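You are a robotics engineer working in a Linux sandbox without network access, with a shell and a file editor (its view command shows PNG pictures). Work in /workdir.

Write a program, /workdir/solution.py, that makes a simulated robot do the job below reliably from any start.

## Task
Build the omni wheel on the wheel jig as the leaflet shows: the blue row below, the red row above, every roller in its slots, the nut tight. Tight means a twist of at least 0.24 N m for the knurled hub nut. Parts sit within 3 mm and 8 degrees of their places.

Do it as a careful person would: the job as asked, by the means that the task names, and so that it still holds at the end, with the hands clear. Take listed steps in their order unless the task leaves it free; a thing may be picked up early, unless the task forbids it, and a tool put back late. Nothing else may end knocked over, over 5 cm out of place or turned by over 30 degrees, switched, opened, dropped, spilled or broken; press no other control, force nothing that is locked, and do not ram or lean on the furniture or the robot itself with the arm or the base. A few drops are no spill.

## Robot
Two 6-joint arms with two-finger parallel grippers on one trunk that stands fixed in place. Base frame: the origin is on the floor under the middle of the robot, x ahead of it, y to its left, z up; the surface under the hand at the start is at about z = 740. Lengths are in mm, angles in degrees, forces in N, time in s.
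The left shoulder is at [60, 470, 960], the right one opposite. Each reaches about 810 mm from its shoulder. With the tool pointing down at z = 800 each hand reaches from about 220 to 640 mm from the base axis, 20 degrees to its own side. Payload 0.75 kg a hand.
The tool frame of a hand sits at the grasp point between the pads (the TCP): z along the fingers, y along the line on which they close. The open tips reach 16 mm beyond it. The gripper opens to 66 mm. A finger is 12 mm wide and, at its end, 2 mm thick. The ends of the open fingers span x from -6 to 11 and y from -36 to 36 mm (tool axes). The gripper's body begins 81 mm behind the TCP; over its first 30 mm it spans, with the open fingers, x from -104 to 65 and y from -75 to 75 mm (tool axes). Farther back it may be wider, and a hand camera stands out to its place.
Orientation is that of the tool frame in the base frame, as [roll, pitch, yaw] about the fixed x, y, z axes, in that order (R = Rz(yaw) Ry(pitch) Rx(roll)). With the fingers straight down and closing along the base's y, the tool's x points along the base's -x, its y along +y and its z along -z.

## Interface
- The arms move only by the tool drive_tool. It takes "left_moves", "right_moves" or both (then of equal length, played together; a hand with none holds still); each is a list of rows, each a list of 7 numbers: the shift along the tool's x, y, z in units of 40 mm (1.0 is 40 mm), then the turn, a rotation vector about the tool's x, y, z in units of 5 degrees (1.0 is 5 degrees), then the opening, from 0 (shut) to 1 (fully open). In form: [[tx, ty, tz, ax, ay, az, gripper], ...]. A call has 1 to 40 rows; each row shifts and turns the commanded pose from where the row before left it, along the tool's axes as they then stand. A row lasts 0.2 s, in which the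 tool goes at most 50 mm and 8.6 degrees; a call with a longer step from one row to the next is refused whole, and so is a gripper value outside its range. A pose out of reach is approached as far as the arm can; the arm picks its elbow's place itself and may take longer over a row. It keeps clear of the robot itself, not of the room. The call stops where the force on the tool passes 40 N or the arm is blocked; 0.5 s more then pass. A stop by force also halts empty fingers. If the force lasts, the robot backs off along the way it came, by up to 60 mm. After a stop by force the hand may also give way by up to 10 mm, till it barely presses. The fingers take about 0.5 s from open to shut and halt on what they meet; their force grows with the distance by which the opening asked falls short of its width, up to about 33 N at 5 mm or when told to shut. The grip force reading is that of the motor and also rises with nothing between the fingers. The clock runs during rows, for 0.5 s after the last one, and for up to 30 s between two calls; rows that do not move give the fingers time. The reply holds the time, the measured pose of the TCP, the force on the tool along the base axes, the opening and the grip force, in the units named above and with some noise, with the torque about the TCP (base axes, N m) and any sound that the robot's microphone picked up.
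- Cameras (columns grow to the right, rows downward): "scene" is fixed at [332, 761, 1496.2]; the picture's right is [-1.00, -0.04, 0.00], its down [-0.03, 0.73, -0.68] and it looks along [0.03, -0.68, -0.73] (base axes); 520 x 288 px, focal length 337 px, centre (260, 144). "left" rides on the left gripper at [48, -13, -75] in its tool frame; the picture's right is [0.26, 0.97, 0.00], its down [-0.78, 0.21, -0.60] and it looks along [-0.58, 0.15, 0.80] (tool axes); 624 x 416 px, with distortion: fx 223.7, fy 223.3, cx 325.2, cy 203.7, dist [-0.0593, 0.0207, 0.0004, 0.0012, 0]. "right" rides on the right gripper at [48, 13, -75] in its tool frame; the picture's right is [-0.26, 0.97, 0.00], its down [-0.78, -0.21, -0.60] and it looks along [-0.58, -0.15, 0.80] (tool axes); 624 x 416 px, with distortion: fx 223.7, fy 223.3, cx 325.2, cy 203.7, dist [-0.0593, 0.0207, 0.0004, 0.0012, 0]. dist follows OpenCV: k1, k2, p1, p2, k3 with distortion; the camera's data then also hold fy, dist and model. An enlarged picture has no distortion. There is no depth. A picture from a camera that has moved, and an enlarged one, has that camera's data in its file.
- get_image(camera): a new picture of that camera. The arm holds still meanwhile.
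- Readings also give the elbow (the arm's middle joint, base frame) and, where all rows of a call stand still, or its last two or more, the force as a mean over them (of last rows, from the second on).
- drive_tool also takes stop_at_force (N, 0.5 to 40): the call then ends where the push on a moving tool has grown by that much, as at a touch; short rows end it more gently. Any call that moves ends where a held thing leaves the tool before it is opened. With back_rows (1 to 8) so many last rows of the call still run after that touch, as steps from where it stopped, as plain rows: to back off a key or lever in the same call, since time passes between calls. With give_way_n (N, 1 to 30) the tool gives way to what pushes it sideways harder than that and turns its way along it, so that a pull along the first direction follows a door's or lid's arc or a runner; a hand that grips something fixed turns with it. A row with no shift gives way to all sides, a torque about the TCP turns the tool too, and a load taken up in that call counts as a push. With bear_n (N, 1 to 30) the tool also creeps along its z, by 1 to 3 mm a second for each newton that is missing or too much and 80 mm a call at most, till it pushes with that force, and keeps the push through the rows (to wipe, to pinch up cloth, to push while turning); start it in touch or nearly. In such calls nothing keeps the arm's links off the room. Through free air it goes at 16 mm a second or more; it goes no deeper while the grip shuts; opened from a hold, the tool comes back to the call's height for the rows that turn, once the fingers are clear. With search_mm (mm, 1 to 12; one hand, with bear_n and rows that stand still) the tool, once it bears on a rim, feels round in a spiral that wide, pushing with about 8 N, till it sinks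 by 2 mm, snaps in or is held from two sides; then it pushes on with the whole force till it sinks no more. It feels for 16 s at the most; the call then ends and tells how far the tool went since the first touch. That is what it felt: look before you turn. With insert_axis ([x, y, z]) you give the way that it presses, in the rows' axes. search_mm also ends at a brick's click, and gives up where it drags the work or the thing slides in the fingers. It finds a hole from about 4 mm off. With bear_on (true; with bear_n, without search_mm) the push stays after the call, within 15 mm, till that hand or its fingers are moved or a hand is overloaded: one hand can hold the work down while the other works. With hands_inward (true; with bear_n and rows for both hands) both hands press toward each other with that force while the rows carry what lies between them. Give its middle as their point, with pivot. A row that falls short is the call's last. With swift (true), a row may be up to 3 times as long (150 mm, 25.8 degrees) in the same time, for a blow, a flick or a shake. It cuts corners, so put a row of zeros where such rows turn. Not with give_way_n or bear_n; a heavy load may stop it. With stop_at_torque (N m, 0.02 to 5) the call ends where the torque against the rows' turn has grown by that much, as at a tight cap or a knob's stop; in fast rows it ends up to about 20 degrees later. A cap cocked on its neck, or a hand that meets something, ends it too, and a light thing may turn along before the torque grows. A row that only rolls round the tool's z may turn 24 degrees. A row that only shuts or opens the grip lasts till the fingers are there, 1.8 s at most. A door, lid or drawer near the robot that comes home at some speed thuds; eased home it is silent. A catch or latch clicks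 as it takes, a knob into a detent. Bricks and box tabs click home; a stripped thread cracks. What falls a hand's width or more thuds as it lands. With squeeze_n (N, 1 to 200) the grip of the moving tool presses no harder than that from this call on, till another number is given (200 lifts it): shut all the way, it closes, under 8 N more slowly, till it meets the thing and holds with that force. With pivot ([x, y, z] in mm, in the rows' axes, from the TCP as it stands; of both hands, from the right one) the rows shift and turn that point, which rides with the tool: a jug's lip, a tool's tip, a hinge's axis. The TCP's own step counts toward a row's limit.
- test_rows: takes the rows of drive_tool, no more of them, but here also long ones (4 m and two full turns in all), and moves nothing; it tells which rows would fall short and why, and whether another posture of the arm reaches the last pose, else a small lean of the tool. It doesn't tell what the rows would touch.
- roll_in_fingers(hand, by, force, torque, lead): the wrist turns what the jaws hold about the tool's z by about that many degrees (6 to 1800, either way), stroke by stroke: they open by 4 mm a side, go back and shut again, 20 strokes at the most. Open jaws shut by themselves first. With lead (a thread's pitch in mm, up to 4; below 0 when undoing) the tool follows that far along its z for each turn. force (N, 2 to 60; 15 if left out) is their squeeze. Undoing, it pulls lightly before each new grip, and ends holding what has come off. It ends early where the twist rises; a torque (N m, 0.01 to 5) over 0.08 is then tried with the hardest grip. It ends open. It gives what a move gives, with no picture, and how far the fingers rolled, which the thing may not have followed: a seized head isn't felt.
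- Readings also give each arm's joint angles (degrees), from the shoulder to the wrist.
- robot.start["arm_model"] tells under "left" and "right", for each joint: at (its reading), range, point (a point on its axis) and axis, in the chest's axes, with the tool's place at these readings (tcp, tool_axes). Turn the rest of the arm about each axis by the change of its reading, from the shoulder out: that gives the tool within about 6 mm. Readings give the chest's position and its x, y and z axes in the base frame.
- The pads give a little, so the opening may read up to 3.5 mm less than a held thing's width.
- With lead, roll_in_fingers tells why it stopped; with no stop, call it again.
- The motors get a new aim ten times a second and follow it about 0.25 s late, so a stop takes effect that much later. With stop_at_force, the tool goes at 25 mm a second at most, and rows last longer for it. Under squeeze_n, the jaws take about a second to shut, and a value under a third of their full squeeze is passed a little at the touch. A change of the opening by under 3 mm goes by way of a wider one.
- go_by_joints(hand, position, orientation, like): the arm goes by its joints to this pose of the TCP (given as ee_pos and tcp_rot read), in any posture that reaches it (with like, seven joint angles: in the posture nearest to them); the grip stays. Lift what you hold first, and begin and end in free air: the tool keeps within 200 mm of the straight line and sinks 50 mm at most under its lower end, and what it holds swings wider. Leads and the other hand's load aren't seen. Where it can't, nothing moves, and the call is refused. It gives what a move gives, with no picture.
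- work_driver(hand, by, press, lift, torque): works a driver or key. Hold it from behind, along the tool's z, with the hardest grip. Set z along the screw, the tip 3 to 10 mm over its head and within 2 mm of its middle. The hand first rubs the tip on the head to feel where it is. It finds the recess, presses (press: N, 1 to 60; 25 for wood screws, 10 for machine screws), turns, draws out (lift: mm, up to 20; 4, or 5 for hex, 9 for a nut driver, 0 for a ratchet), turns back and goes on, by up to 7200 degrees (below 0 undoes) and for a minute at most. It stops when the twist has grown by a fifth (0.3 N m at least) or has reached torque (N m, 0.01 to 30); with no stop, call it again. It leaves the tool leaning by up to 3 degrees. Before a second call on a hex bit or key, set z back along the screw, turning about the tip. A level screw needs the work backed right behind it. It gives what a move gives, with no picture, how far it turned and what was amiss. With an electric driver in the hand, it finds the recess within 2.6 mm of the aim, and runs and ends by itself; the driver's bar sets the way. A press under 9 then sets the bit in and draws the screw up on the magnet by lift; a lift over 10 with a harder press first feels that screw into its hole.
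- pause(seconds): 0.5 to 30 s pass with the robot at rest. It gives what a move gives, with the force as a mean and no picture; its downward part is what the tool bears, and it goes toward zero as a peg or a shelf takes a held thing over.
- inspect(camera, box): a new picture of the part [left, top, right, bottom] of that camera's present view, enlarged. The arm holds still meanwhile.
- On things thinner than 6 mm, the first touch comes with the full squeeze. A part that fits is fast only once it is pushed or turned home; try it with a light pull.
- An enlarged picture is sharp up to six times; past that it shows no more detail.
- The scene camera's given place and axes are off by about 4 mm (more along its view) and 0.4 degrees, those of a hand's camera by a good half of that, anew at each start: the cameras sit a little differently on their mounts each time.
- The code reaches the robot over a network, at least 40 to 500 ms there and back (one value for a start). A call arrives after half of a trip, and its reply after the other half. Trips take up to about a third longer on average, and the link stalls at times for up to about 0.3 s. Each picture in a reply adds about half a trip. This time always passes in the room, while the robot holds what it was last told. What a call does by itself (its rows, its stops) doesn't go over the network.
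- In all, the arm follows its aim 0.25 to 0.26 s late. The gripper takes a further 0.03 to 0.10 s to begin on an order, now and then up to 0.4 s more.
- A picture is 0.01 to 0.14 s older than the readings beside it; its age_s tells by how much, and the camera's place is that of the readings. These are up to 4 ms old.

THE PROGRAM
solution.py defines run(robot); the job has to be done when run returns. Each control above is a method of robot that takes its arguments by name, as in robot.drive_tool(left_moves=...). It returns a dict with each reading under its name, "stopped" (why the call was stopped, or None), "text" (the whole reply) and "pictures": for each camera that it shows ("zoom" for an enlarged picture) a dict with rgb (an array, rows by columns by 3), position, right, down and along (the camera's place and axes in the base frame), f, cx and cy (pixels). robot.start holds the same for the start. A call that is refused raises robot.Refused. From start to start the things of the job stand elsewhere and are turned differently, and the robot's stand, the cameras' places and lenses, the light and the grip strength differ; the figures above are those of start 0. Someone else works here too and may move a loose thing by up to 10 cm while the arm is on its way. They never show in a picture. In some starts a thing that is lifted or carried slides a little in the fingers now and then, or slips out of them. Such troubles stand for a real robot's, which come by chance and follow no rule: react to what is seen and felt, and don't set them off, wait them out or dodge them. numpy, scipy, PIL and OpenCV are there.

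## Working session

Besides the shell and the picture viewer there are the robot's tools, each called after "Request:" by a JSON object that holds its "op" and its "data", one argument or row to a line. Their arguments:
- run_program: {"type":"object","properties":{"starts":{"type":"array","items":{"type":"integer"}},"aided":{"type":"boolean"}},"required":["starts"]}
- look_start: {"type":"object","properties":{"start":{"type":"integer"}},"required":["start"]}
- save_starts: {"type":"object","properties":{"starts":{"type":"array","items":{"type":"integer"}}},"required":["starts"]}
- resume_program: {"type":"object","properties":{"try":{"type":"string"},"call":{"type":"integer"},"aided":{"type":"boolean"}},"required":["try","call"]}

Start 0 reads:
time: 0.0
left_ee_pos: [368.1, 197.2, 1031.1]
left_tcp_rot: [179.4, -0.6, 179.9]
left_wrist_force: [-0.2, 0.7, -0.2]
left_ft_torque: [-0.04, -0.01, -0.02]
left_gripper_width: 66.1
left_grip_force: 0.1
left_joint angles: [41.5, 10.9, 0.0, 81.5, 0.0, 88.5, 41.4]
left_elbow: [144.9, 394.0, 1243.7]
right_ee_pos: [334.8, -707.9, 1060.8]
right_tcp_rot: [178.9, -1.2, 179.9]
right_wrist_force: [0.4, -0.2, 0.1]
right_ft_torque: [0.0, 0.0, -0.01]
right_gripper_width: 65.9
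right_grip_force: 0.1
right_joint angles: [-40.9, 1.8, 0.0, 87.7, 0.0, 92.1, -40.8]
right_elbow: [111.5, -514.8, 1256.8]
chest position: [-0.2, -0.1, 960.0]
chest axes: [[1.0, 0.0004, 0.0], [-0.0004, 1.0, 0.0], [0.0, 0.0, 1.0]]
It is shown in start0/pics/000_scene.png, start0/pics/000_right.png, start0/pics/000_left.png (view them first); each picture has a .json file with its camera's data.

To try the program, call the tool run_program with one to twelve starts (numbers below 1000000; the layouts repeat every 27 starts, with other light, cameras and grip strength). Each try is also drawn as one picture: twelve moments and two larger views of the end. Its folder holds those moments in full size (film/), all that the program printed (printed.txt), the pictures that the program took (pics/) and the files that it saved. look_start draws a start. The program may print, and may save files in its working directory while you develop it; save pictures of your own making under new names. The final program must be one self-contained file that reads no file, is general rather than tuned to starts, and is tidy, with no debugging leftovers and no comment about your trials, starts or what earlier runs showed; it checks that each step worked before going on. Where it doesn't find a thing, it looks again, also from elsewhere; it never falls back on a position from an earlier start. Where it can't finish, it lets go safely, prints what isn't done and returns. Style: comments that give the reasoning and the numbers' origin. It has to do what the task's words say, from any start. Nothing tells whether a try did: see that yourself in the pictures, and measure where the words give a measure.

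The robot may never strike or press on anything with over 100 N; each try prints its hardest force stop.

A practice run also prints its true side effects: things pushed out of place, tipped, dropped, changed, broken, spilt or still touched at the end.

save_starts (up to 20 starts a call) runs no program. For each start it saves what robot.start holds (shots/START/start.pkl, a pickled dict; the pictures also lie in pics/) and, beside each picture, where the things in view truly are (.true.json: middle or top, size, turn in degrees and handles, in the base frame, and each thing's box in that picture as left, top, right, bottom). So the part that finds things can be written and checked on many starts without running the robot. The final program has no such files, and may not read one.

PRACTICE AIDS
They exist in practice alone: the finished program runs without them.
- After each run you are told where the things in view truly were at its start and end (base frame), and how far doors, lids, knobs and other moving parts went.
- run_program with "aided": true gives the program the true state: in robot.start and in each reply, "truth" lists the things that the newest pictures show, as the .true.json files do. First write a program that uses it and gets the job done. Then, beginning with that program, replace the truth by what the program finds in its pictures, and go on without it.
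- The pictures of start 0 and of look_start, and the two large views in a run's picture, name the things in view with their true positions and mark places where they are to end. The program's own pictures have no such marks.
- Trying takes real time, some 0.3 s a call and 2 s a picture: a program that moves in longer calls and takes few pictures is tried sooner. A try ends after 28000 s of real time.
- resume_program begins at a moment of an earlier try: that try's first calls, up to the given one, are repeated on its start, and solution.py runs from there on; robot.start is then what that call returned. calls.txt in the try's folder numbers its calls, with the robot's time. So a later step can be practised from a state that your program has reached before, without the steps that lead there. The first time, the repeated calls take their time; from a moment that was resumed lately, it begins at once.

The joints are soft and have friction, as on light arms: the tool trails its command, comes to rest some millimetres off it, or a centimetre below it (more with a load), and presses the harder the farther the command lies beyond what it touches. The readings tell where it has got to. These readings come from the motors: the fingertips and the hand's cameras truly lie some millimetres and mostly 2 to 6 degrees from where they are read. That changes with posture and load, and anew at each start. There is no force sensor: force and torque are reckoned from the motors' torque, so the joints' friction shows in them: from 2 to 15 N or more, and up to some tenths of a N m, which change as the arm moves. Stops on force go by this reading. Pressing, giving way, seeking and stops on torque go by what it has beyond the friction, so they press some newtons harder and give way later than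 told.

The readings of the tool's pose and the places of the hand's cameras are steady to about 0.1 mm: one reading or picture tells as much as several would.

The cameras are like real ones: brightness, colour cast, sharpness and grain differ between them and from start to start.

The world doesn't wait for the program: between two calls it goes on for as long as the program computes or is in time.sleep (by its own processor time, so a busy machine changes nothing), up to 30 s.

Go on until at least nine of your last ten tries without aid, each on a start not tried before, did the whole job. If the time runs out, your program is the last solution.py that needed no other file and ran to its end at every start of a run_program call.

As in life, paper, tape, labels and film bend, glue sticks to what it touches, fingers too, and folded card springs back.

```bash
cd /workdir; ls -laR . | head -50; cat start0/pics/*.json; nproc; free -g; python3 -c "import cv2, scipy, numpy; print(cv2.__version__, scipy.__version__, numpy.__version__)"; python3 --version
```

```text
.:
total 16
drwxr-xr-x  4 agent agent 4096 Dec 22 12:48 .
drwxr-xr-x 22 root  root  4096 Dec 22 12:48 ..
drwxr-xr-x  2 agent agent 4096 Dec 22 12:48 pics
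drwxr-xr-x  3 agent agent 4096 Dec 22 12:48 start0

./pics:
total 8
drwxr-xr-x 2 agent agent 4096 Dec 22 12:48 .
drwxr-xr-x 4 agent agent 4096 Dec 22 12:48 ..

./start0:
total 12
drwxr-xr-x 3 agent agent 4096 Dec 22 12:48 .
drwxr-xr-x 4 agent agent 4096 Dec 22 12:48 ..
drwxr-xr-x 2 agent agent 4096 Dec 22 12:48 pics

./start0/pics:
total 868
drwxr-xr-x 2 agent agent   4096 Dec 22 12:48 .
drwxr-xr-x 3 agent agent   4096 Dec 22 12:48 ..
-rw-r--r-- 1 agent agent    272 Jan  1  1970 000_left.json
-rw-r--r-- 1 agent agent 327536 Jan  1  1970 000_left.png
-rw-r--r-- 1 agent agent    275 Jan  1  1970 000_right.json
-rw-r--r-- 1 agent agent 306796 Jan  1  1970 000_right.png
-rw-r--r-- 1 agent agent    195 Jan  1  1970 000_scene.json
-rw-r--r-- 1 agent agent 231376 Jan  1  1970 000_scene.png
{"position": [321.0, 183.9, 1106.2], "right": [-0.2546, 0.967, 0.0135], "down": [0.7826, 0.1979, 0.5902], "along": [0.5681, 0.1609, -0.8071], "f": 223.7, "cx": 325.2, "cy": 203.7, "fy": 223.3, "dist": [-0.0593, 0.0207, 0.0004, 0.0012, 0], "model": "radial", "age_s": 0.05}{"position": [288.5, -695.5, 1136.7], "right": [0.2578, 0.9661, 0.0124], "down": [0.7876, -0.2176, 0.5764], "along": [0.5596, -0.1389, -0.817], "f": 223.7, "cx": 325.2, "cy": 203.7, "fy": 223.3, "dist": [-0.0593, 0.0207, 0.0004, 0.0012, 0], "model": "radial", "age_s": 0.038}{"position": [332.0, 761.0, 1496.2], "right": [-0.9991, -0.0428, 0.0], "down": [-0.0314, 0.7319, -0.6806], "along": [0.0292, -0.68, -0.7326], "f": 337.3, "cx": 260.0, "cy": 144.0, "age_s": 0.097}2
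               total        used        free      shared  buff/cache   available
Mem:               3           0           3           0           0           3
Swap:              0           0           0
4.12.0 1.16.1 2.3.5
Python 3.13.15
```

View /workdir/start0/pics/000_scene.png

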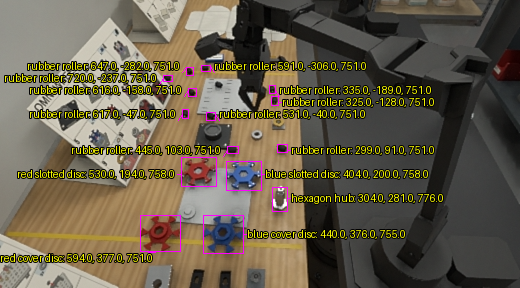

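View /workdir/start0/pics/000_right.png

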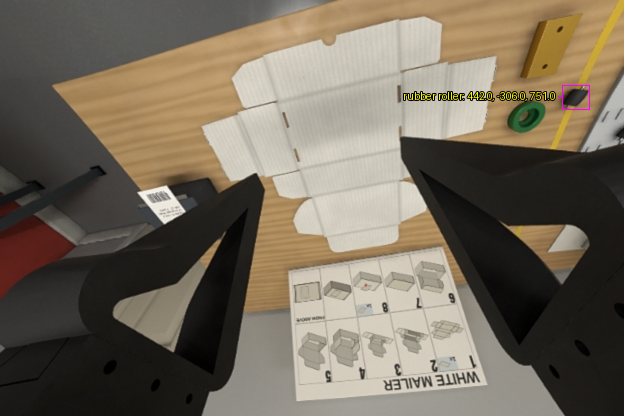

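View /workdir/start0/pics/000_left.png

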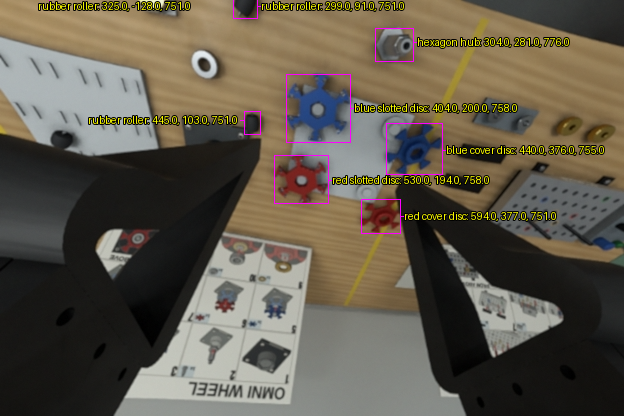

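Request:
{"op": "save_starts", "data": {
  "starts": [0,1,2,3,4,5,6,7,8,9,10,11,12,13,14,15,16,17,18,19]
}}

```text
shots/0: start.pkl, pics/000_scene.true.json, pics/000_right.true.json, pics/000_left.true.json
shots/1: start.pkl, pics/000_scene.true.json, pics/000_right.true.json, pics/000_left.true.json
shots/2: start.pkl, pics/000_scene.true.json, pics/000_right.true.json, pics/000_left.true.json
shots/3: start.pkl, pics/000_scene.true.json, pics/000_right.true.json, pics/000_left.true.json
shots/4: start.pkl, pics/000_scene.true.json, pics/000_right.true.json, pics/000_left.true.json
shots/5: start.pkl, pics/000_scene.true.json, pics/000_right.true.json, pics/000_left.true.json
shots/6: start.pkl, pics/000_scene.true.json, pics/000_right.true.json, pics/000_left.true.json
shots/7: start.pkl, pics/000_scene.true.json, pics/000_right.true.json, pics/000_left.true.json
shots/8: start.pkl, pics/000_scene.true.json, pics/000_right.true.json, pics/000_left.true.json
shots/9: start.pkl, pics/000_scene.true.json, pics/000_right.true.json, pics/000_left.true.json
shots/10: start.pkl, pics/000_scene.true.json, pics/000_right.true.json, pics/000_left.true.json
shots/11: start.pkl, pics/000_scene.true.json, pics/000_right.true.json, pics/000_left.true.json
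shots/12: start.pkl, pics/000_scene.true.json, pics/000_right.true.json, pics/000_left.true.json
shots/13: start.pkl, pics/000_scene.true.json, pics/000_right.true.json, pics/000_left.true.json
shots/14: start.pkl, pics/000_scene.true.json, pics/000_right.true.json, pics/000_left.true.json
shots/15: start.pkl, pics/000_scene.true.json, pics/000_right.true.json, pics/000_left.true.json
shots/16: start.pkl, pics/000_scene.true.json, pics/000_right.true.json, pics/000_left.true.json
shots/17: start.pkl, pics/000_scene.true.json, pics/000_right.true.json, pics/000_left.true.json
shots/18: start.pkl, pics/000_scene.true.json, pics/000_right.true.json, pics/000_left.true.json
shots/19: start.pkl, pics/000_scene.true.json, pics/000_right.true.json, pics/000_left.true.json
```

Request:
{"op": "look_start", "data": {
  "start": 1
}}

```text
time: 0.0
left_ee_pos: [343.9, 75.4, 1005.0]
left_tcp_rot: [179.3, -0.6, 179.8]
left_wrist_force: [0.0, 0.7, -0.1]
left_ft_torque: [-0.06, 0.01, 0.02]
left_gripper_width: 66.1
left_grip_force: 0.1
left_joint angles: [54.2, 27.1, 0.0, 62.0, 0.1, 91.9, 53.9]
left_elbow: [170.1, 313.0, 1196.7]
right_ee_pos: [314.5, -159.9, 1029.7]
right_tcp_rot: [-179.3, -0.5, -179.8]
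right_wrist_force: [0.1, 0.6, -0.4]
right_ft_torque: [0.02, 0.04, -0.01]
right_gripper_width: 66.0
right_grip_force: 0.0
right_joint angles: [50.6, 8.7, 0.0, 84.8, 0.0, 87.4, 50.4]
right_elbow: [127.4, -389.4, 1247.9]
chest position: [0.2, 0.1, 959.9]
chest axes: [[1.0, 0.0004, 0.0], [-0.0004, 1.0, 0.0], [0.0, 0.0, 1.0]]
pictures: runs/002_start1/pics/000_scene.png, runs/002_start1/pics/000_right.png, runs/002_start1/pics/000_left.png
```

```bash
cd /workdir; ls shots/0 shots/0/pics; for f in shots/0/pics/*.true.json; do echo $f; cat $f; echo; done; python3 -c "
import pickle
d=pickle.load(open('shots/0/start.pkl','rb'))
for k,v in d.items():
    if k=='pictures':
        for c,p in v.items(): print(c,{a:(b if a!='rgb' else b.shape) for a,b in p.items()})
    else: print(k,repr(v))
"
```

```text
shots/0:
pics
start.pkl

shots/0/pics:
000_left.json
000_left.png
000_left.true.json
000_right.json
000_right.png
000_right.true.json
000_scene.json
000_scene.png
000_scene.true.json
shots/0/pics/000_left.true.json
{"time_s": 0.0, "things": [{"name": "hexagon hub", "centre": [304.0, 281.0, 776.0], "size": [36.0, 42.0, 72.0], "yaw": -166.0, "tilt": 0, "foot_top_z": [740.0, 812.0], "box": [375, 28, 413, 61]}, {"name": "blue slotted disc", "centre": [404.0, 200.0, 758.0], "size": [92.0, 96.0, 10.0], "yaw": -85.0, "tilt": 0, "foot_top_z": [753.0, 763.0], "box": [286, 74, 350, 142]}, {"name": "blue cover disc", "centre": [440.0, 376.0, 755.0], "size": [92.0, 96.0, 15.0], "yaw": -154.0, "tilt": 9, "foot_top_z": [737.0, 772.0], "box": [386, 123, 442, 174]}, {"name": "rubber roller", "centre": [335.0, -189.0, 751.0], "size": [22.0, 35.0, 22.0], "yaw": 13.0, "tilt": 0, "foot_top_z": [740.0, 762.0]}, {"name": "rubber roller", "centre": [325.0, -128.0, 751.0], "size": [22.0, 35.0, 22.0],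 "yaw": 175.0, "tilt": 0, "foot_top_z": [740.0, 762.0], "box": [38, -17, 61, -10]}, {"name": "rubber roller", "centre": [591.0, -306.0, 751.0], "size": [22.0, 35.0, 22.0], "yaw": 108.0, "tilt": 46, "foot_top_z": [735.0, 767.0]}, {"name": "rubber roller", "centre": [647.0, -282.0, 751.0], "size": [22.0, 35.0, 22.0], "yaw": -150.0, "tilt": 0, "foot_top_z": [740.0, 762.0]}, {"name": "rubber roller", "centre": [442.0, -306.0, 751.0], "size": [22.0, 35.0, 22.0], "yaw": -109.0, "tilt": 0, "foot_top_z": [740.0, 762.0]}, {"name": "rubber roller", "centre": [531.0, -40.0, 751.0], "size": [22.0, 35.0, 22.0], "yaw": -123.0, "tilt": 168, "foot_top_z": [737.0, 765.0]}, {"name": "red slotted disc", "centre": [530.0, 194.0, 758.0], "size": [92.0, 96.0, 10.0], "yaw": -74.0, "tilt": 0, "foot_top_z": [753.0, 763.0], "box": [274, 155, 328, 203]}, {"name": "red cover disc", "centre": [594.0, 377.0, 751.0], "size": [92.0, 96.0, 15.0], "yaw": 30.0, "tilt": 4, "foot_top_z": [739.0, 762.0], "box": [361, 199, 400, 233]}, {"name": "rubber roller", "centre": [616.0, -158.0, 751.0], "size": [22.0, 35.0, 22.0], "yaw": 43.0, "tilt": 0, "foot_top_z": [740.0, 762.0]}, {"name": "rubber roller", "centre": [445.0, 103.0, 751.0], "size": [22.0, 35.0, 22.0], "yaw": -87.0, "tilt": 0, "foot_top_z": [740.0, 762.0], "box": [244, 111, 260, 134]}, {"name": "rubber roller", "centre": [299.0, 91.0, 751.0], "size": [22.0, 35.0, 22.0], "yaw": 63.0, "tilt": 0, "foot_top_z": [740.0, 762.0], "box": [233, -11, 257, 18]}, {"name": "rubber roller", "centre": [617.0, -47.0, 751.0], "size": [22.0, 35.0, 22.0], "yaw": -172.0, "tilt": 0, "foot_top_z": [740.0, 762.0]}, {"name": "rubber roller", "centre": [720.0, -237.0, 751.0], "size": [22.0, 35.0, 22.0], "yaw": 82.0, "tilt": 0, "foot_top_z": [740.0, 762.0]}]}
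shots/0/pics/000_right.true.json
{"time_s": 0.0, "things": [{"name": "hexagon hub", "centre": [304.0, 281.0, 776.0], "size": [36.0, 42.0, 72.0], "yaw": -166.0, "tilt": 0, "foot_top_z": [740.0, 812.0]}, {"name": "blue slotted disc", "centre": [404.0, 200.0, 758.0], "size": [92.0, 96.0, 10.0], "yaw": -85.0, "tilt": 0, "foot_top_z": [753.0, 763.0]}, {"name": "blue cover disc", "centre": [440.0, 376.0, 755.0], "size": [92.0, 96.0, 15.0], "yaw": -154.0, "tilt": 9, "foot_top_z": [737.0, 772.0]}, {"name": "rubber roller", "centre": [335.0, -189.0, 751.0], "size": [22.0, 35.0, 22.0], "yaw": 13.0, "tilt": 0, "foot_top_z": [740.0, 762.0]}, {"name": "rubber roller", "centre": [325.0, -128.0, 751.0], "size": [22.0, 35.0, 22.0], "yaw": 175.0, "tilt": 0, "foot_top_z": [740.0, 762.0]}, {"name": "rubber roller", "centre": [591.0, -306.0, 751.0], "size": [22.0, 35.0, 22.0], "yaw": 108.0, "tilt": 46, "foot_top_z": [735.0, 767.0]}, {"name": "rubber roller", "centre": [647.0, -282.0, 751.0], "size": [22.0, 35.0, 22.0], "yaw": -150.0, "tilt": 0, "foot_top_z": [740.0, 762.0]}, {"name": "rubber roller", "centre": [442.0, -306.0, 751.0], "size": [22.0, 35.0, 22.0], "yaw": -109.0, "tilt": 0, "foot_top_z": [740.0, 762.0], "box": [562, 85, 589, 109]}, {"name": "rubber roller", "centre": [531.0, -40.0, 751.0], "size": [22.0, 35.0, 22.0], "yaw": -123.0, "tilt": 168, "foot_top_z": [737.0, 765.0]}, {"name": "red slotted disc", "centre": [530.0, 194.0, 758.0], "size": [92.0, 96.0, 10.0], "yaw": -74.0, "tilt": 0, "foot_top_z": [753.0, 763.0]}, {"name": "red cover disc", "centre": [594.0, 377.0, 751.0], "size": [92.0, 96.0, 15.0], "yaw": 30.0, "tilt": 4, "foot_top_z": [739.0, 762.0]}, {"name": "rubber roller", "centre": [616.0, -158.0, 751.0], "size": [22.0, 35.0, 22.0], "yaw": 43.0, "tilt": 0, "foot_top_z":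 [740.0, 762.0]}, {"name": "rubber roller", "centre": [445.0, 103.0, 751.0], "size": [22.0, 35.0, 22.0], "yaw": -87.0, "tilt": 0, "foot_top_z": [740.0, 762.0]}, {"name": "rubber roller", "centre": [299.0, 91.0, 751.0], "size": [22.0, 35.0, 22.0], "yaw": 63.0, "tilt": 0, "foot_top_z": [740.0, 762.0]}, {"name": "rubber roller", "centre": [617.0, -47.0, 751.0], "size": [22.0, 35.0, 22.0], "yaw": -172.0, "tilt": 0, "foot_top_z": [740.0, 762.0]}, {"name": "rubber roller", "centre": [720.0, -237.0, 751.0], "size": [22.0, 35.0, 22.0], "yaw": 82.0, "tilt": 0, "foot_top_z": [740.0, 762.0]}]}
shots/0/pics/000_scene.true.json
{"time_s": 0.0, "things": [{"name": "hexagon hub", "centre": [304.0, 281.0, 776.0], "size": [36.0, 42.0, 72.0], "yaw": -166.0, "tilt": 0, "foot_top_z": [740.0, 812.0], "box": [272, 187, 287, 211]}, {"name": "blue slotted disc", "centre": [404.0, 200.0, 758.0], "size": [92.0, 96.0, 10.0], "yaw": -85.0, "tilt": 0, "foot_top_z": [753.0, 763.0], "box": [226, 161, 261, 190]}, {"name": "blue cover disc", "centre": [440.0, 376.0, 755.0], "size": [92.0, 96.0, 15.0], "yaw": -154.0, "tilt": 9, "foot_top_z": [737.0, 772.0], "box": [203, 215, 243, 253]}, {"name": "rubber roller", "centre": [335.0, -189.0, 751.0], "size": [22.0, 35.0, 22.0], "yaw": 13.0, "tilt": 0, "foot_top_z": [740.0, 762.0], "box": [269, 85, 275, 93]}, {"name": "rubber roller", "centre": [325.0, -128.0, 751.0], "size": [22.0, 35.0, 22.0], "yaw": 175.0, "tilt": 0, "foot_top_z": [740.0, 762.0], "box": [271, 96, 278, 105]}, {"name": "rubber roller", "centre": [591.0, -306.0, 751.0], "size": [22.0, 35.0, 22.0], "yaw": 108.0, "tilt": 46, "foot_top_z": [735.0, 767.0], "box": [201, 65, 210, 71]}, {"name": "rubber roller", "centre": [647.0, -282.0, 751.0], "size": [22.0, 35.0, 22.0], "yaw": -150.0, "tilt": 0, "foot_top_z":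 [740.0, 762.0], "box": [186, 67, 193, 75]}, {"name": "rubber roller", "centre": [442.0, -306.0, 751.0], "size": [22.0, 35.0, 22.0], "yaw": -109.0, "tilt": 0, "foot_top_z": [740.0, 762.0]}, {"name": "rubber roller", "centre": [531.0, -40.0, 751.0], "size": [22.0, 35.0, 22.0], "yaw": -123.0, "tilt": 168, "foot_top_z": [737.0, 765.0], "box": [206, 112, 215, 120]}, {"name": "red slotted disc", "centre": [530.0, 194.0, 758.0], "size": [92.0, 96.0, 10.0], "yaw": -74.0, "tilt": 0, "foot_top_z": [753.0, 763.0], "box": [181, 157, 216, 186]}, {"name": "red cover disc", "centre": [594.0, 377.0, 751.0], "size": [92.0, 96.0, 15.0], "yaw": 30.0, "tilt": 4, "foot_top_z": [739.0, 762.0], "box": [140, 215, 180, 251]}, {"name": "rubber roller", "centre": [616.0, -158.0, 751.0], "size": [22.0, 35.0, 22.0], "yaw": 43.0, "tilt": 0, "foot_top_z": [740.0, 762.0], "box": [188, 88, 196, 96]}, {"name": "rubber roller", "centre": [445.0, 103.0, 751.0], "size": [22.0, 35.0, 22.0], "yaw": -87.0, "tilt": 0, "foot_top_z": [740.0, 762.0], "box": [227, 146, 238, 153]}, {"name": "rubber roller", "centre": [299.0, 91.0, 751.0], "size": [22.0, 35.0, 22.0], "yaw": 63.0, "tilt": 0, "foot_top_z": [740.0, 762.0], "box": [277, 144, 287, 152]}, {"name": "rubber roller", "centre": [617.0, -47.0, 751.0], "size": [22.0, 35.0, 22.0], "yaw": -172.0, "tilt": 0, "foot_top_z": [740.0, 762.0], "box": [182, 109, 188, 118]}, {"name": "rubber roller", "centre": [720.0, -237.0, 751.0], "size": [22.0, 35.0, 22.0], "yaw": 82.0, "tilt": 0, "foot_top_z": [740.0, 762.0], "box": [163, 75, 172, 81]}]}
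stopped None
text 'time: 0.0\nleft_ee_pos: [368.1, 197.2, 1031.1]\nleft_tcp_rot: [179.4, -0.6, 179.9]\nleft_wrist_force: [-0.2, 0.7, -0.2]\nleft_ft_torque: [-0.04, -0.01, -0.02]\nleft_gripper_width: 66.1\nleft_grip_force: 0.1\nleft_joint angles: [41.5, 10.9, 0.0, 81.5, 0.0, 88.5, 41.4]\nleft_elbow: [144.9, 394.0, 1243.7]\nright_ee_pos: [334.8, -707.9, 1060.8]\nright_tcp_rot: [178.9, -1.2, 179.9]\nright_wrist_force: [0.4, -0.2, 0.1]\nright_ft_torque: [0.0, 0.0, -0.01]\nright_gripper_width: 65.9\nright_grip_force: 0.1\nright_joint angles: [-40.9, 1.8, 0.0, 87.7, 0.0, 92.1, -40.8]\nright_elbow: [111.5, -514.8, 1256.8]\nchest position: [-0.2, -0.1, 960.0]\nchest axes: [[1.0, 0.0004, 0.0], [-0.0004, 1.0, 0.0], [0.0, 0.0, 1.0]]'
time 0.0
left_ee_pos [368.1, 197.2, 1031.1]
left_tcp_rot [179.4, -0.6, 179.9]
left_wrist_force [-0.2, 0.7, -0.2]
left_ft_torque [-0.04, -0.01, -0.02]
left_gripper_width 66.1
left_grip_force 0.1
left_joint angles [41.5, 10.9, 0.0, 81.5, 0.0, 88.5, 41.4]
left_elbow [144.9, 394.0, 1243.7]
right_ee_pos [334.8, -707.9, 1060.8]
right_tcp_rot [178.9, -1.2, 179.9]
right_wrist_force [0.4, -0.2, 0.1]
right_ft_torque [0.0, 0.0, -0.01]
right_gripper_width 65.9
right_grip_force 0.1
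right_joint angles [-40.9, 1.8, 0.0, 87.7, 0.0, 92.1, -40.8]
right_elbow [111.5, -514.8, 1256.8]
chest position [-0.2, -0.1, 960.0]
chest axes [[1.0, 0.0004, 0.0], [-0.0004, 1.0, 0.0], [0.0, 0.0, 1.0]]
scene {'position': array([ 332. ,  761. , 1496.2]), 'right': array([-0.9991, -0.0428,  0.    ]), 'down': array([-0.0314,  0.7319, -0.6806]), 'along': array([ 0.0292, -0.68  , -0.7326]), 'f': 337.3, 'cx': 260.0, 'cy': 144.0, 'age_s': 0.097, 'rgb': (288, 520, 3)}
right {'position': array([ 288.5, -695.5, 1136.7]), 'right': array([0.2578, 0.9661, 0.0124]), 'down': array([ 0.7876, -0.2176,  0.5764]), 'along': array([ 0.5596, -0.1389, -0.817 ]), 'f': 223.7, 'cx': 325.2, 'cy': 203.7, 'fy': 223.3, 'dist': array([-0.0593,  0.0207,  0.0004,  0.0012,  0.    ]), 'model': 'radial', 'age_s': 0.038, 'rgb': (416, 624, 3)}
left {'position': array([ 321. ,  183.9, 1106.2]), 'right': array([-0.2546,  0.967 ,  0.0135]), 'down': array([0.7826, 0.1979, 0.5902]), 'along': array([ 0.5681,  0.1609, -0.8071]), 'f': 223.7, 'cx': 325.2, 'cy': 203.7, 'fy': 223.3, 'dist': array([-0.0593,  0.0207,  0.0004,  0.0012,  0.    ]), 'model': 'radial', 'age_s': 0.05, 'rgb': (416, 624, 3)}
arm_model {'left': {'at': [41.55, 10.9, 0.0, 81.47, -0.02, 88.54, 41.37], 'range': [[-175.0, 175.0], [-104.0, 70.0], [0.0, 0.0], [2.0, 178.0], [-175.0, 175.0], [-105.0, 126.0], [-175.0, 175.0]], 'point': [[60.0, 470.0, -48.1], [60.0, 470.0, 0.0], [60.0, 470.0, 0.0], [146.2, 393.6, 283.3], [295.8, 261.1, 275.1], [370.5, 194.8, 271.0], [369.3, 196.0, 166.2]], 'axis': [[0.0, 0.0, -1.0], [0.6632, 0.7484, 0.0], [0.0, 0.0, 0.0], [0.6632, 0.7484, 0.0], [-0.7478, 0.6626, 0.0413], [0.6632, 0.7484, 0.0004], [0.0116, -0.0108, 0.9999]], 'slides': [False, False, False, False, False, False, False], 'tcp': [368.3, 197.0, 71.2], 'tool_axes':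 [[-0.9999, 0.0022, 0.0109], [0.0023, 0.9999, 0.0108], [-0.0108, 0.0108, -0.9999]]}, 'right': {'at': [-40.93, 1.78, 0.0, 87.72, -0.01, 92.13, -40.83], 'range': [[-175.0, 175.0], [-104.0, 70.0], [0.0, 0.0], [2.0, 178.0], [-175.0, 175.0], [-105.0, 126.0], [-175.0, 175.0]], 'point': [[60.0, -470.0, -48.0], [60.0, -470.0, 0.0], [60.0, -470.0, 0.0], [112.0, -515.1, 298.0], [263.1, -646.1, 299.8], [338.7, -711.6, 300.6], [336.4, -709.7, 195.9]], 'axis': [[0.0, 0.0, 1.0], [0.6551, 0.7555, 0.0], [0.0, 0.0, 0.0], [0.6551, 0.7555, 0.0], [0.7555, -0.6551, 0.0088], [0.6551, 0.7555, -0.0002], [-0.0216, 0.0185, -0.9996]], 'slides': [False, False, False, False, False, False, False], 'tcp': [334.4, -707.9, 101.0], 'tool_axes': [[-0.9998, 0.0024, 0.0209], [0.0028, 0.9998, 0.0185], [-0.0208, 0.0185, -0.9996]]}}
```

View /workdir/runs/002_start1/pics/000_scene.png

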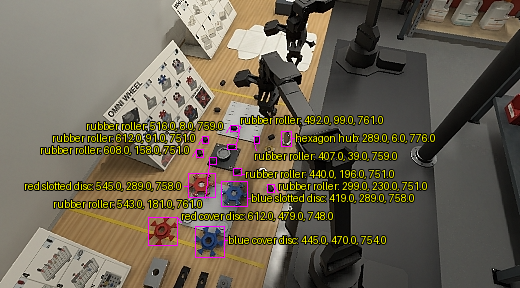

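View /workdir/runs/002_start1/pics/000_left.png

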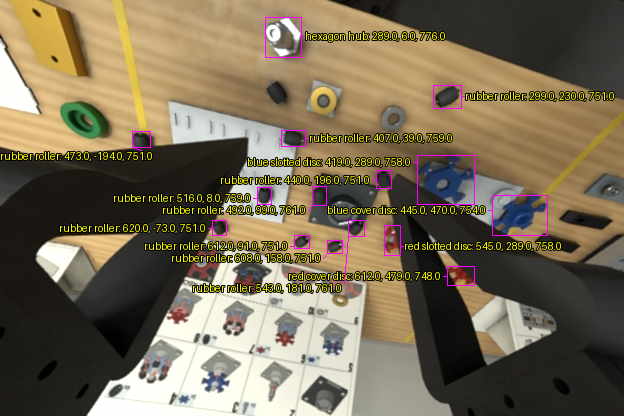

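View /workdir/runs/002_start1/pics/000_right.png

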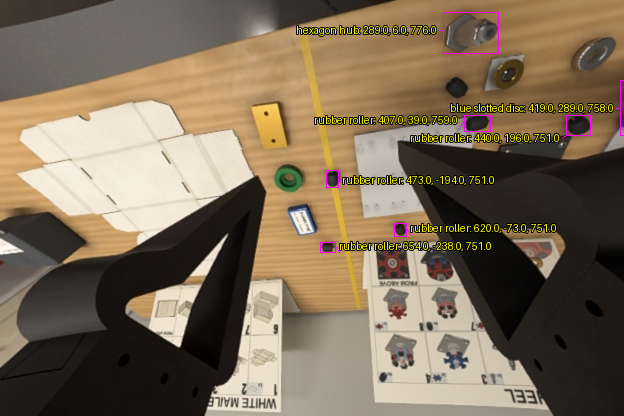

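```bash
cd /workdir; cat > solution.py <<'EOF'
import numpy as np, pickle
from PIL import Image
def run(robot):
    print(robot.start.get('truth'))
    print([a for a in dir(robot)])
    boxes=[[90,35,225,165],[140,35,225,110],[90,80,170,165],[190,90,310,200],[140,160,270,270],[200,130,250,180],[250,120,300,180]]
    for i,b in enumerate(boxes):
        r=robot.inspect(camera='scene',box=b)
        p=r['pictures']['zoom']
        print(r['text'],{k:(v if k!='rgb' else v.shape) for k,v in p.items()})
    for i,b in enumerate([[80,250,380,416],[240,0,420,140],[380,140,560,250],[290,170,400,260]]):
        r=robot.inspect(camera='left',box=b)
        p=r['pictures']['zoom']
        print(r['text'],{k:(v if k!='rgb' else v.shape) for k,v in p.items()})
    print(r.keys())
    print(r.get('truth'))
EOF
```

```text
(no output)
```

Request:
{"op": "run_program", "data": {
  "starts": [1],
  "aided": true
}}

```text
start 1: the program ran to its end; ended at 3 s after 11 calls; force stops 0; side effects: none; picture: runs/003_start1/film.png
truly, at the start (base frame, mm): hexagon hub middle [289.0, 6.0, 776.0], turned -33.0 degrees; blue slotted disc middle [419.0, 289.0, 758.0], turned -82.0 degrees; blue cover disc middle [445.0, 470.0, 754.0], turned -84.0 degrees; rubber roller middle [299.0, 230.0, 751.0], turned 46.0 degrees; rubber roller middle [473.0, -194.0, 751.0], turned -96.0 degrees; rubber roller middle [620.0, -73.0, 751.0], turned 111.0 degrees; rubber roller middle [440.0, 196.0, 751.0], turned -47.0 degrees; rubber roller middle [608.0, 158.0, 751.0], turned 44.0 degrees; rubber roller middle [654.0, -238.0, 751.0], turned -8.0 degrees; red slotted disc middle [545.0, 289.0, 758.0], turned -71.0 degrees; red cover disc middle [612.0, 479.0, 748.0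], turned 131.0 degrees; rubber roller middle [516.0, 8.0, 759.0], turned -90.0 degrees; rubber roller middle [407.0, 39.0, 759.0], turned -179.0 degrees; rubber roller middle [492.0, 99.0, 761.0], turned 109.0 degrees; rubber roller middle [612.0, 91.0, 751.0], turned -126.0 degrees; rubber roller middle [543.0, 181.0, 761.0], turned 76.0 degrees
truly, at the end (base frame, mm): hexagon hub middle [289.0, 6.0, 776.0], turned -33.0 degrees; blue slotted disc middle [419.0, 289.0, 758.0], turned -82.0 degrees; blue cover disc middle [445.0, 470.0, 754.0], turned -84.0 degrees; rubber roller middle [299.0, 230.0, 751.0], turned 46.0 degrees; rubber roller middle [473.0, -194.0, 751.0], turned -96.0 degrees; rubber roller middle [620.0, -73.0, 751.0], turned 111.0 degrees; rubber roller middle [440.0, 196.0, 751.0], turned -47.0 degrees; rubber roller middle [608.0, 158.0, 751.0], turned 44.0 degrees; rubber roller middle [654.0, -238.0, 751.0], turned -8.0 degrees; red slotted disc middle [545.0, 289.0, 758.0], turned -71.0 degrees; red cover disc middle [612.0, 479.0, 748.0], turned 131.0 degrees; rubber roller middle [516.0, 8.0, 759.0], turned -90.0 degrees; rubber roller middle [407.0, 39.0, 759.0], turned -179.0 degrees; rubber roller middle [492.0, 99.0, 761.0], turned 109.0 degrees; rubber roller middle [612.0, 91.0, 751.0], turned -126.0 degrees; rubber roller middle [543.0, 181.0, 761.0], turned 76.0 degrees
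y([ 0.5685,  0.1624, -0.8065]), 'f': 1018.7, 'cx': 220.7, 'cy': 154.8, 'age_s': 0.106, 'rgb': (414, 624, 3)}
dict_keys(['stopped', 'text', '4.55 times; it has an f, cx and cy of its own', 'truth', 'pictures'])
[{'name': 'hexagon hub', 'centre': [289.0, 6.0, 776.0], 'size': [36.0, 42.0, 72.0], 'yaw': -33.0, 'tilt': 0, 'foot_top_z': [740.0, 812.0]}, {'name': 'blue slotted disc', 'centre': [419.0, 289.0, 758.0], 'size': [92.0, 96.0, 10.0], 'yaw': -82.0, 'tilt': 0, 'foot_top_z': [753.0, 763.0]}, {'name': 'blue cover disc', 'centre': [445.0, 470.0, 754.0], 'size': [92.0, 96.0, 15.0], 'yaw': -84.0, 'tilt': 8, 'foot_top_z': [738.0, 771.0]}, {'name': 'rubber roller', 'centre': [299.0, 230.0, 751.0], 'size': [22.0, 35.0, 22.0], 'yaw': 46.0, 'tilt': 0, 'foot_top_z': [740.0, 762.0]}, {'name': 'rubber roller', 'centre': [473.0, -194.0, 751.0], 'size': [22.0, 35.0, 22.0], 'yaw': -96.0, 'tilt': 0, 'foot_top_z': [740.0, 762.0]}, {'name': 'rubber roller', 'centre': [620.0, -73.0, 751.0], 'size': [22.0, 35.0, 22.0], 'yaw': 111.0, 'tilt': 0, 'foot_top_z': [740.0, 762.0]}, {'name': 'rubber roller', 'centre': [440.0, 196.0, 751.0], 'size': [22.0, 35.0, 22.0], 'yaw': -47.0, 'tilt': 0, 'foot_top_z': [740.0, 762.0]}, {'name': 'rubber roller', 'centre': [608.0, 158.0, 751.0], 'size': [22.0, 35.0, 22.0], 'yaw': 44.0, 'tilt': 0, 'foot_top_z': [740.0, 762.0]}, {'name': 'rubber roller', 'centre': [654.0, -238.0, 751.0], 'size': [22.0, 35.0, 22.0], 'yaw': -8.0, 'tilt': 0, 'foot_top_z': [740.0, 762.0]}, {'name': 'red slotted disc', 'centre': [545.0, 289.0, 758.0], 'size': [92.0, 96.0, 10.0], 'yaw': -71.0, 'tilt': 0, 'foot_top_z': [753.0, 763.0]}, {'name': 'red cover disc', 'centre': [612.0, 479.0, 748.0], 'size': [92.0, 96.0, 15.0], 'yaw': 131.0, 'tilt': 0, 'foot_top_z': [740.0, 755.0]}, {'name': 'rubber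 roller', 'centre': [516.0, 8.0, 759.0], 'size': [22.0, 35.0, 22.0], 'yaw': -90.0, 'tilt': 0, 'foot_top_z': [748.0, 770.0]}, {'name': 'rubber roller', 'centre': [407.0, 39.0, 759.0], 'size': [22.0, 35.0, 22.0], 'yaw': -179.0, 'tilt': 0, 'foot_top_z': [748.0, 770.0]}, {'name': 'rubber roller', 'centre': [492.0, 99.0, 761.0], 'size': [22.0, 35.0, 22.0], 'yaw': 109.0, 'tilt': 0, 'foot_top_z': [750.0, 772.0]}, {'name': 'rubber roller', 'centre': [612.0, 91.0, 751.0], 'size': [22.0, 35.0, 22.0], 'yaw': -126.0, 'tilt': 0, 'foot_top_z': [740.0, 762.0]}, {'name': 'rubber roller', 'centre': [543.0, 181.0, 761.0], 'size': [22.0, 35.0, 22.0], 'yaw': 76.0, 'tilt': 0, 'foot_top_z': [750.0, 772.0]}]
```

```bash
cd /workdir; ls -R runs/003_start1; cut -c1-400 runs/003_start1/printed.txt | sed -n 2,8p; cat runs/003_start1/calls.txt
cat > mont.py <<'EOF'
import sys
from PIL import Image, ImageDraw
# usage: mont.py out cols scale files...
out=sys.argv[1]; cols=int(sys.argv[2]); sc=float(sys.argv[3]); fs=sys.argv[4:]
ims=[Image.open(f).convert('RGB') for f in fs]
ims=[i.resize((int(i.width*sc),int(i.height*sc)),Image.LANCZOS) for i in ims]
w=max(i.width for i in ims);h=max(i.height for i in ims)
rows=(len(ims)+cols-1)//cols
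M=Image.new('RGB',(w*cols,h*rows))
for k,i in enumerate(ims):
    d=ImageDraw.Draw(i); t=fs[k].split('/')[-1]; d.rectangle([0,0,6*len(t)+4,12],fill=(0,0,0)); d.text((2,0),t,fill=(255,255,0))
    M.paste(i,((k%cols)*w,(k//cols)*h))
M.save(out)
EOF
python3 mont.py /tmp/m.png 3 1 runs/003_start1/pics/*zoom*.png
```

```text
runs/003_start1:
calls.txt
film
film.png
pics
printed.txt
solution.py

runs/003_start1/film:
00_0s.png
01_0s.png
02_0s.png
03_0s.png
04_0s.png
05_0s.png
06_3s.png
07_3s.png
08_3s.png
09_3s.png
10_3s.png
11_3s.png

runs/003_start1/pics:
000_left.json
000_left.png
000_right.json
000_right.png
000_scene.json
000_scene.png
001_zoom.json
001_zoom.png
002_zoom.json
002_zoom.png
003_zoom.json
003_zoom.png
004_zoom.json
004_zoom.png
005_zoom.json
005_zoom.png
006_zoom.json
006_zoom.png
007_zoom.json
007_zoom.png
008_zoom.json
008_zoom.png
009_zoom.json
009_zoom.png
010_zoom.json
010_zoom.png
011_zoom.json
011_zoom.png
['Refused', '__class__', '__delattr__', '__dict__', '__dir__', '__doc__', '__eq__', '__firstlineno__', '__format__', '__ge__', '__getattr__', '__getattribute__', '__getstate__', '__gt__', '__hash__', '__init__', '__init_subclass__', '__le__', '__lt__', '__module__', '__ne__', '__new__', '__reduce__', '__reduce_ex__', '__repr__', '__setattr__', '__sizeof__', '__static_attributes__', '__str__', '__s
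2.22 times; it has an f, cx and cy of its own {'position': array([ 207.9,  688.4, 1719.4]), 'right': array([-0.9611, -0.2762,  0.    ]), 'down': array([-0.228 ,  0.7933, -0.5645]), 'along': array([ 0.1559, -0.5425, -0.8255]), 'f': 638.8, 'cx': 487.1, 'cy': 241.5, 'age_s': 0.119, 'rgb': (288, 520, 3)}
3.84 times; it has an f, cx and cy of its own {'position': array([ 207.9,  688.4, 1719.4]), 'right': array([-0.9611, -0.2762,  0.    ]), 'down': array([-0.228 ,  0.7933, -0.5645]), 'along': array([ 0.1559, -0.5425, -0.8255]), 'f': 1107.2, 'cx': 557.6, 'cy': 418.6, 'age_s': 0.133, 'rgb': (288, 520, 3)}
3.39 times; it has an f, cx and cy of its own {'position': array([ 207.9,  688.4, 1719.4]), 'right': array([-0.9611, -0.2762,  0.    ]), 'down': array([-0.228 ,  0.7933, -0.5645]), 'along': array([ 0.1559, -0.5425, -0.8255]), 'f': 977.0, 'cx': 700.5, 'cy': 216.8, 'age_s': 0.11, 'rgb': (288, 520, 3)}
2.62 times; it has an f, cx and cy of its own {'position': array([ 207.9,  688.4, 1719.4]), 'right': array([-0.9611, -0.2762,  0.    ]), 'down': array([-0.228 ,  0.7933, -0.5645]), 'along': array([ 0.1559, -0.5425, -0.8255]), 'f': 754.9, 'cx': 286.2, 'cy': 141.4, 'age_s': 0.134, 'rgb': (288, 520, 3)}
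2.62 times; it has an f, cx and cy of its own {'position': array([ 207.9,  688.4, 1719.4]), 'right': array([-0.9611, -0.2762,  0.    ]), 'down': array([-0.228 ,  0.7933, -0.5645]), 'along': array([ 0.1559, -0.5425, -0.8255]), 'f': 754.9, 'cx': 404.0, 'cy': -41.9, 'age_s': 0.121, 'rgb': (288, 520, 3)}
5.76 times; it has an f, cx and cy of its own {'position': array([ 207.9,  688.4, 1719.4]), 'right': array([-0.9611, -0.2762,  0.    ]), 'down': array([-0.228 ,  0.7933, -0.5645]), 'along': array([ 0.1559, -0.5425, -0.8255]), 'f': 1660.8, 'cx': 461.6, 'cy': 80.6, 'age_s': 0.121, 'rgb': (288, 520, 3)}
1 0.1 s inspect
2 0.4 s inspect
3 0.7 s inspect
4 1.0 s inspect
5 1.3 s inspect
6 1.6 s inspect
7 2.0 s inspect
8 2.3 s inspect
9 2.5 s inspect
10 2.9 s inspect
11 3.1 s inspect
```

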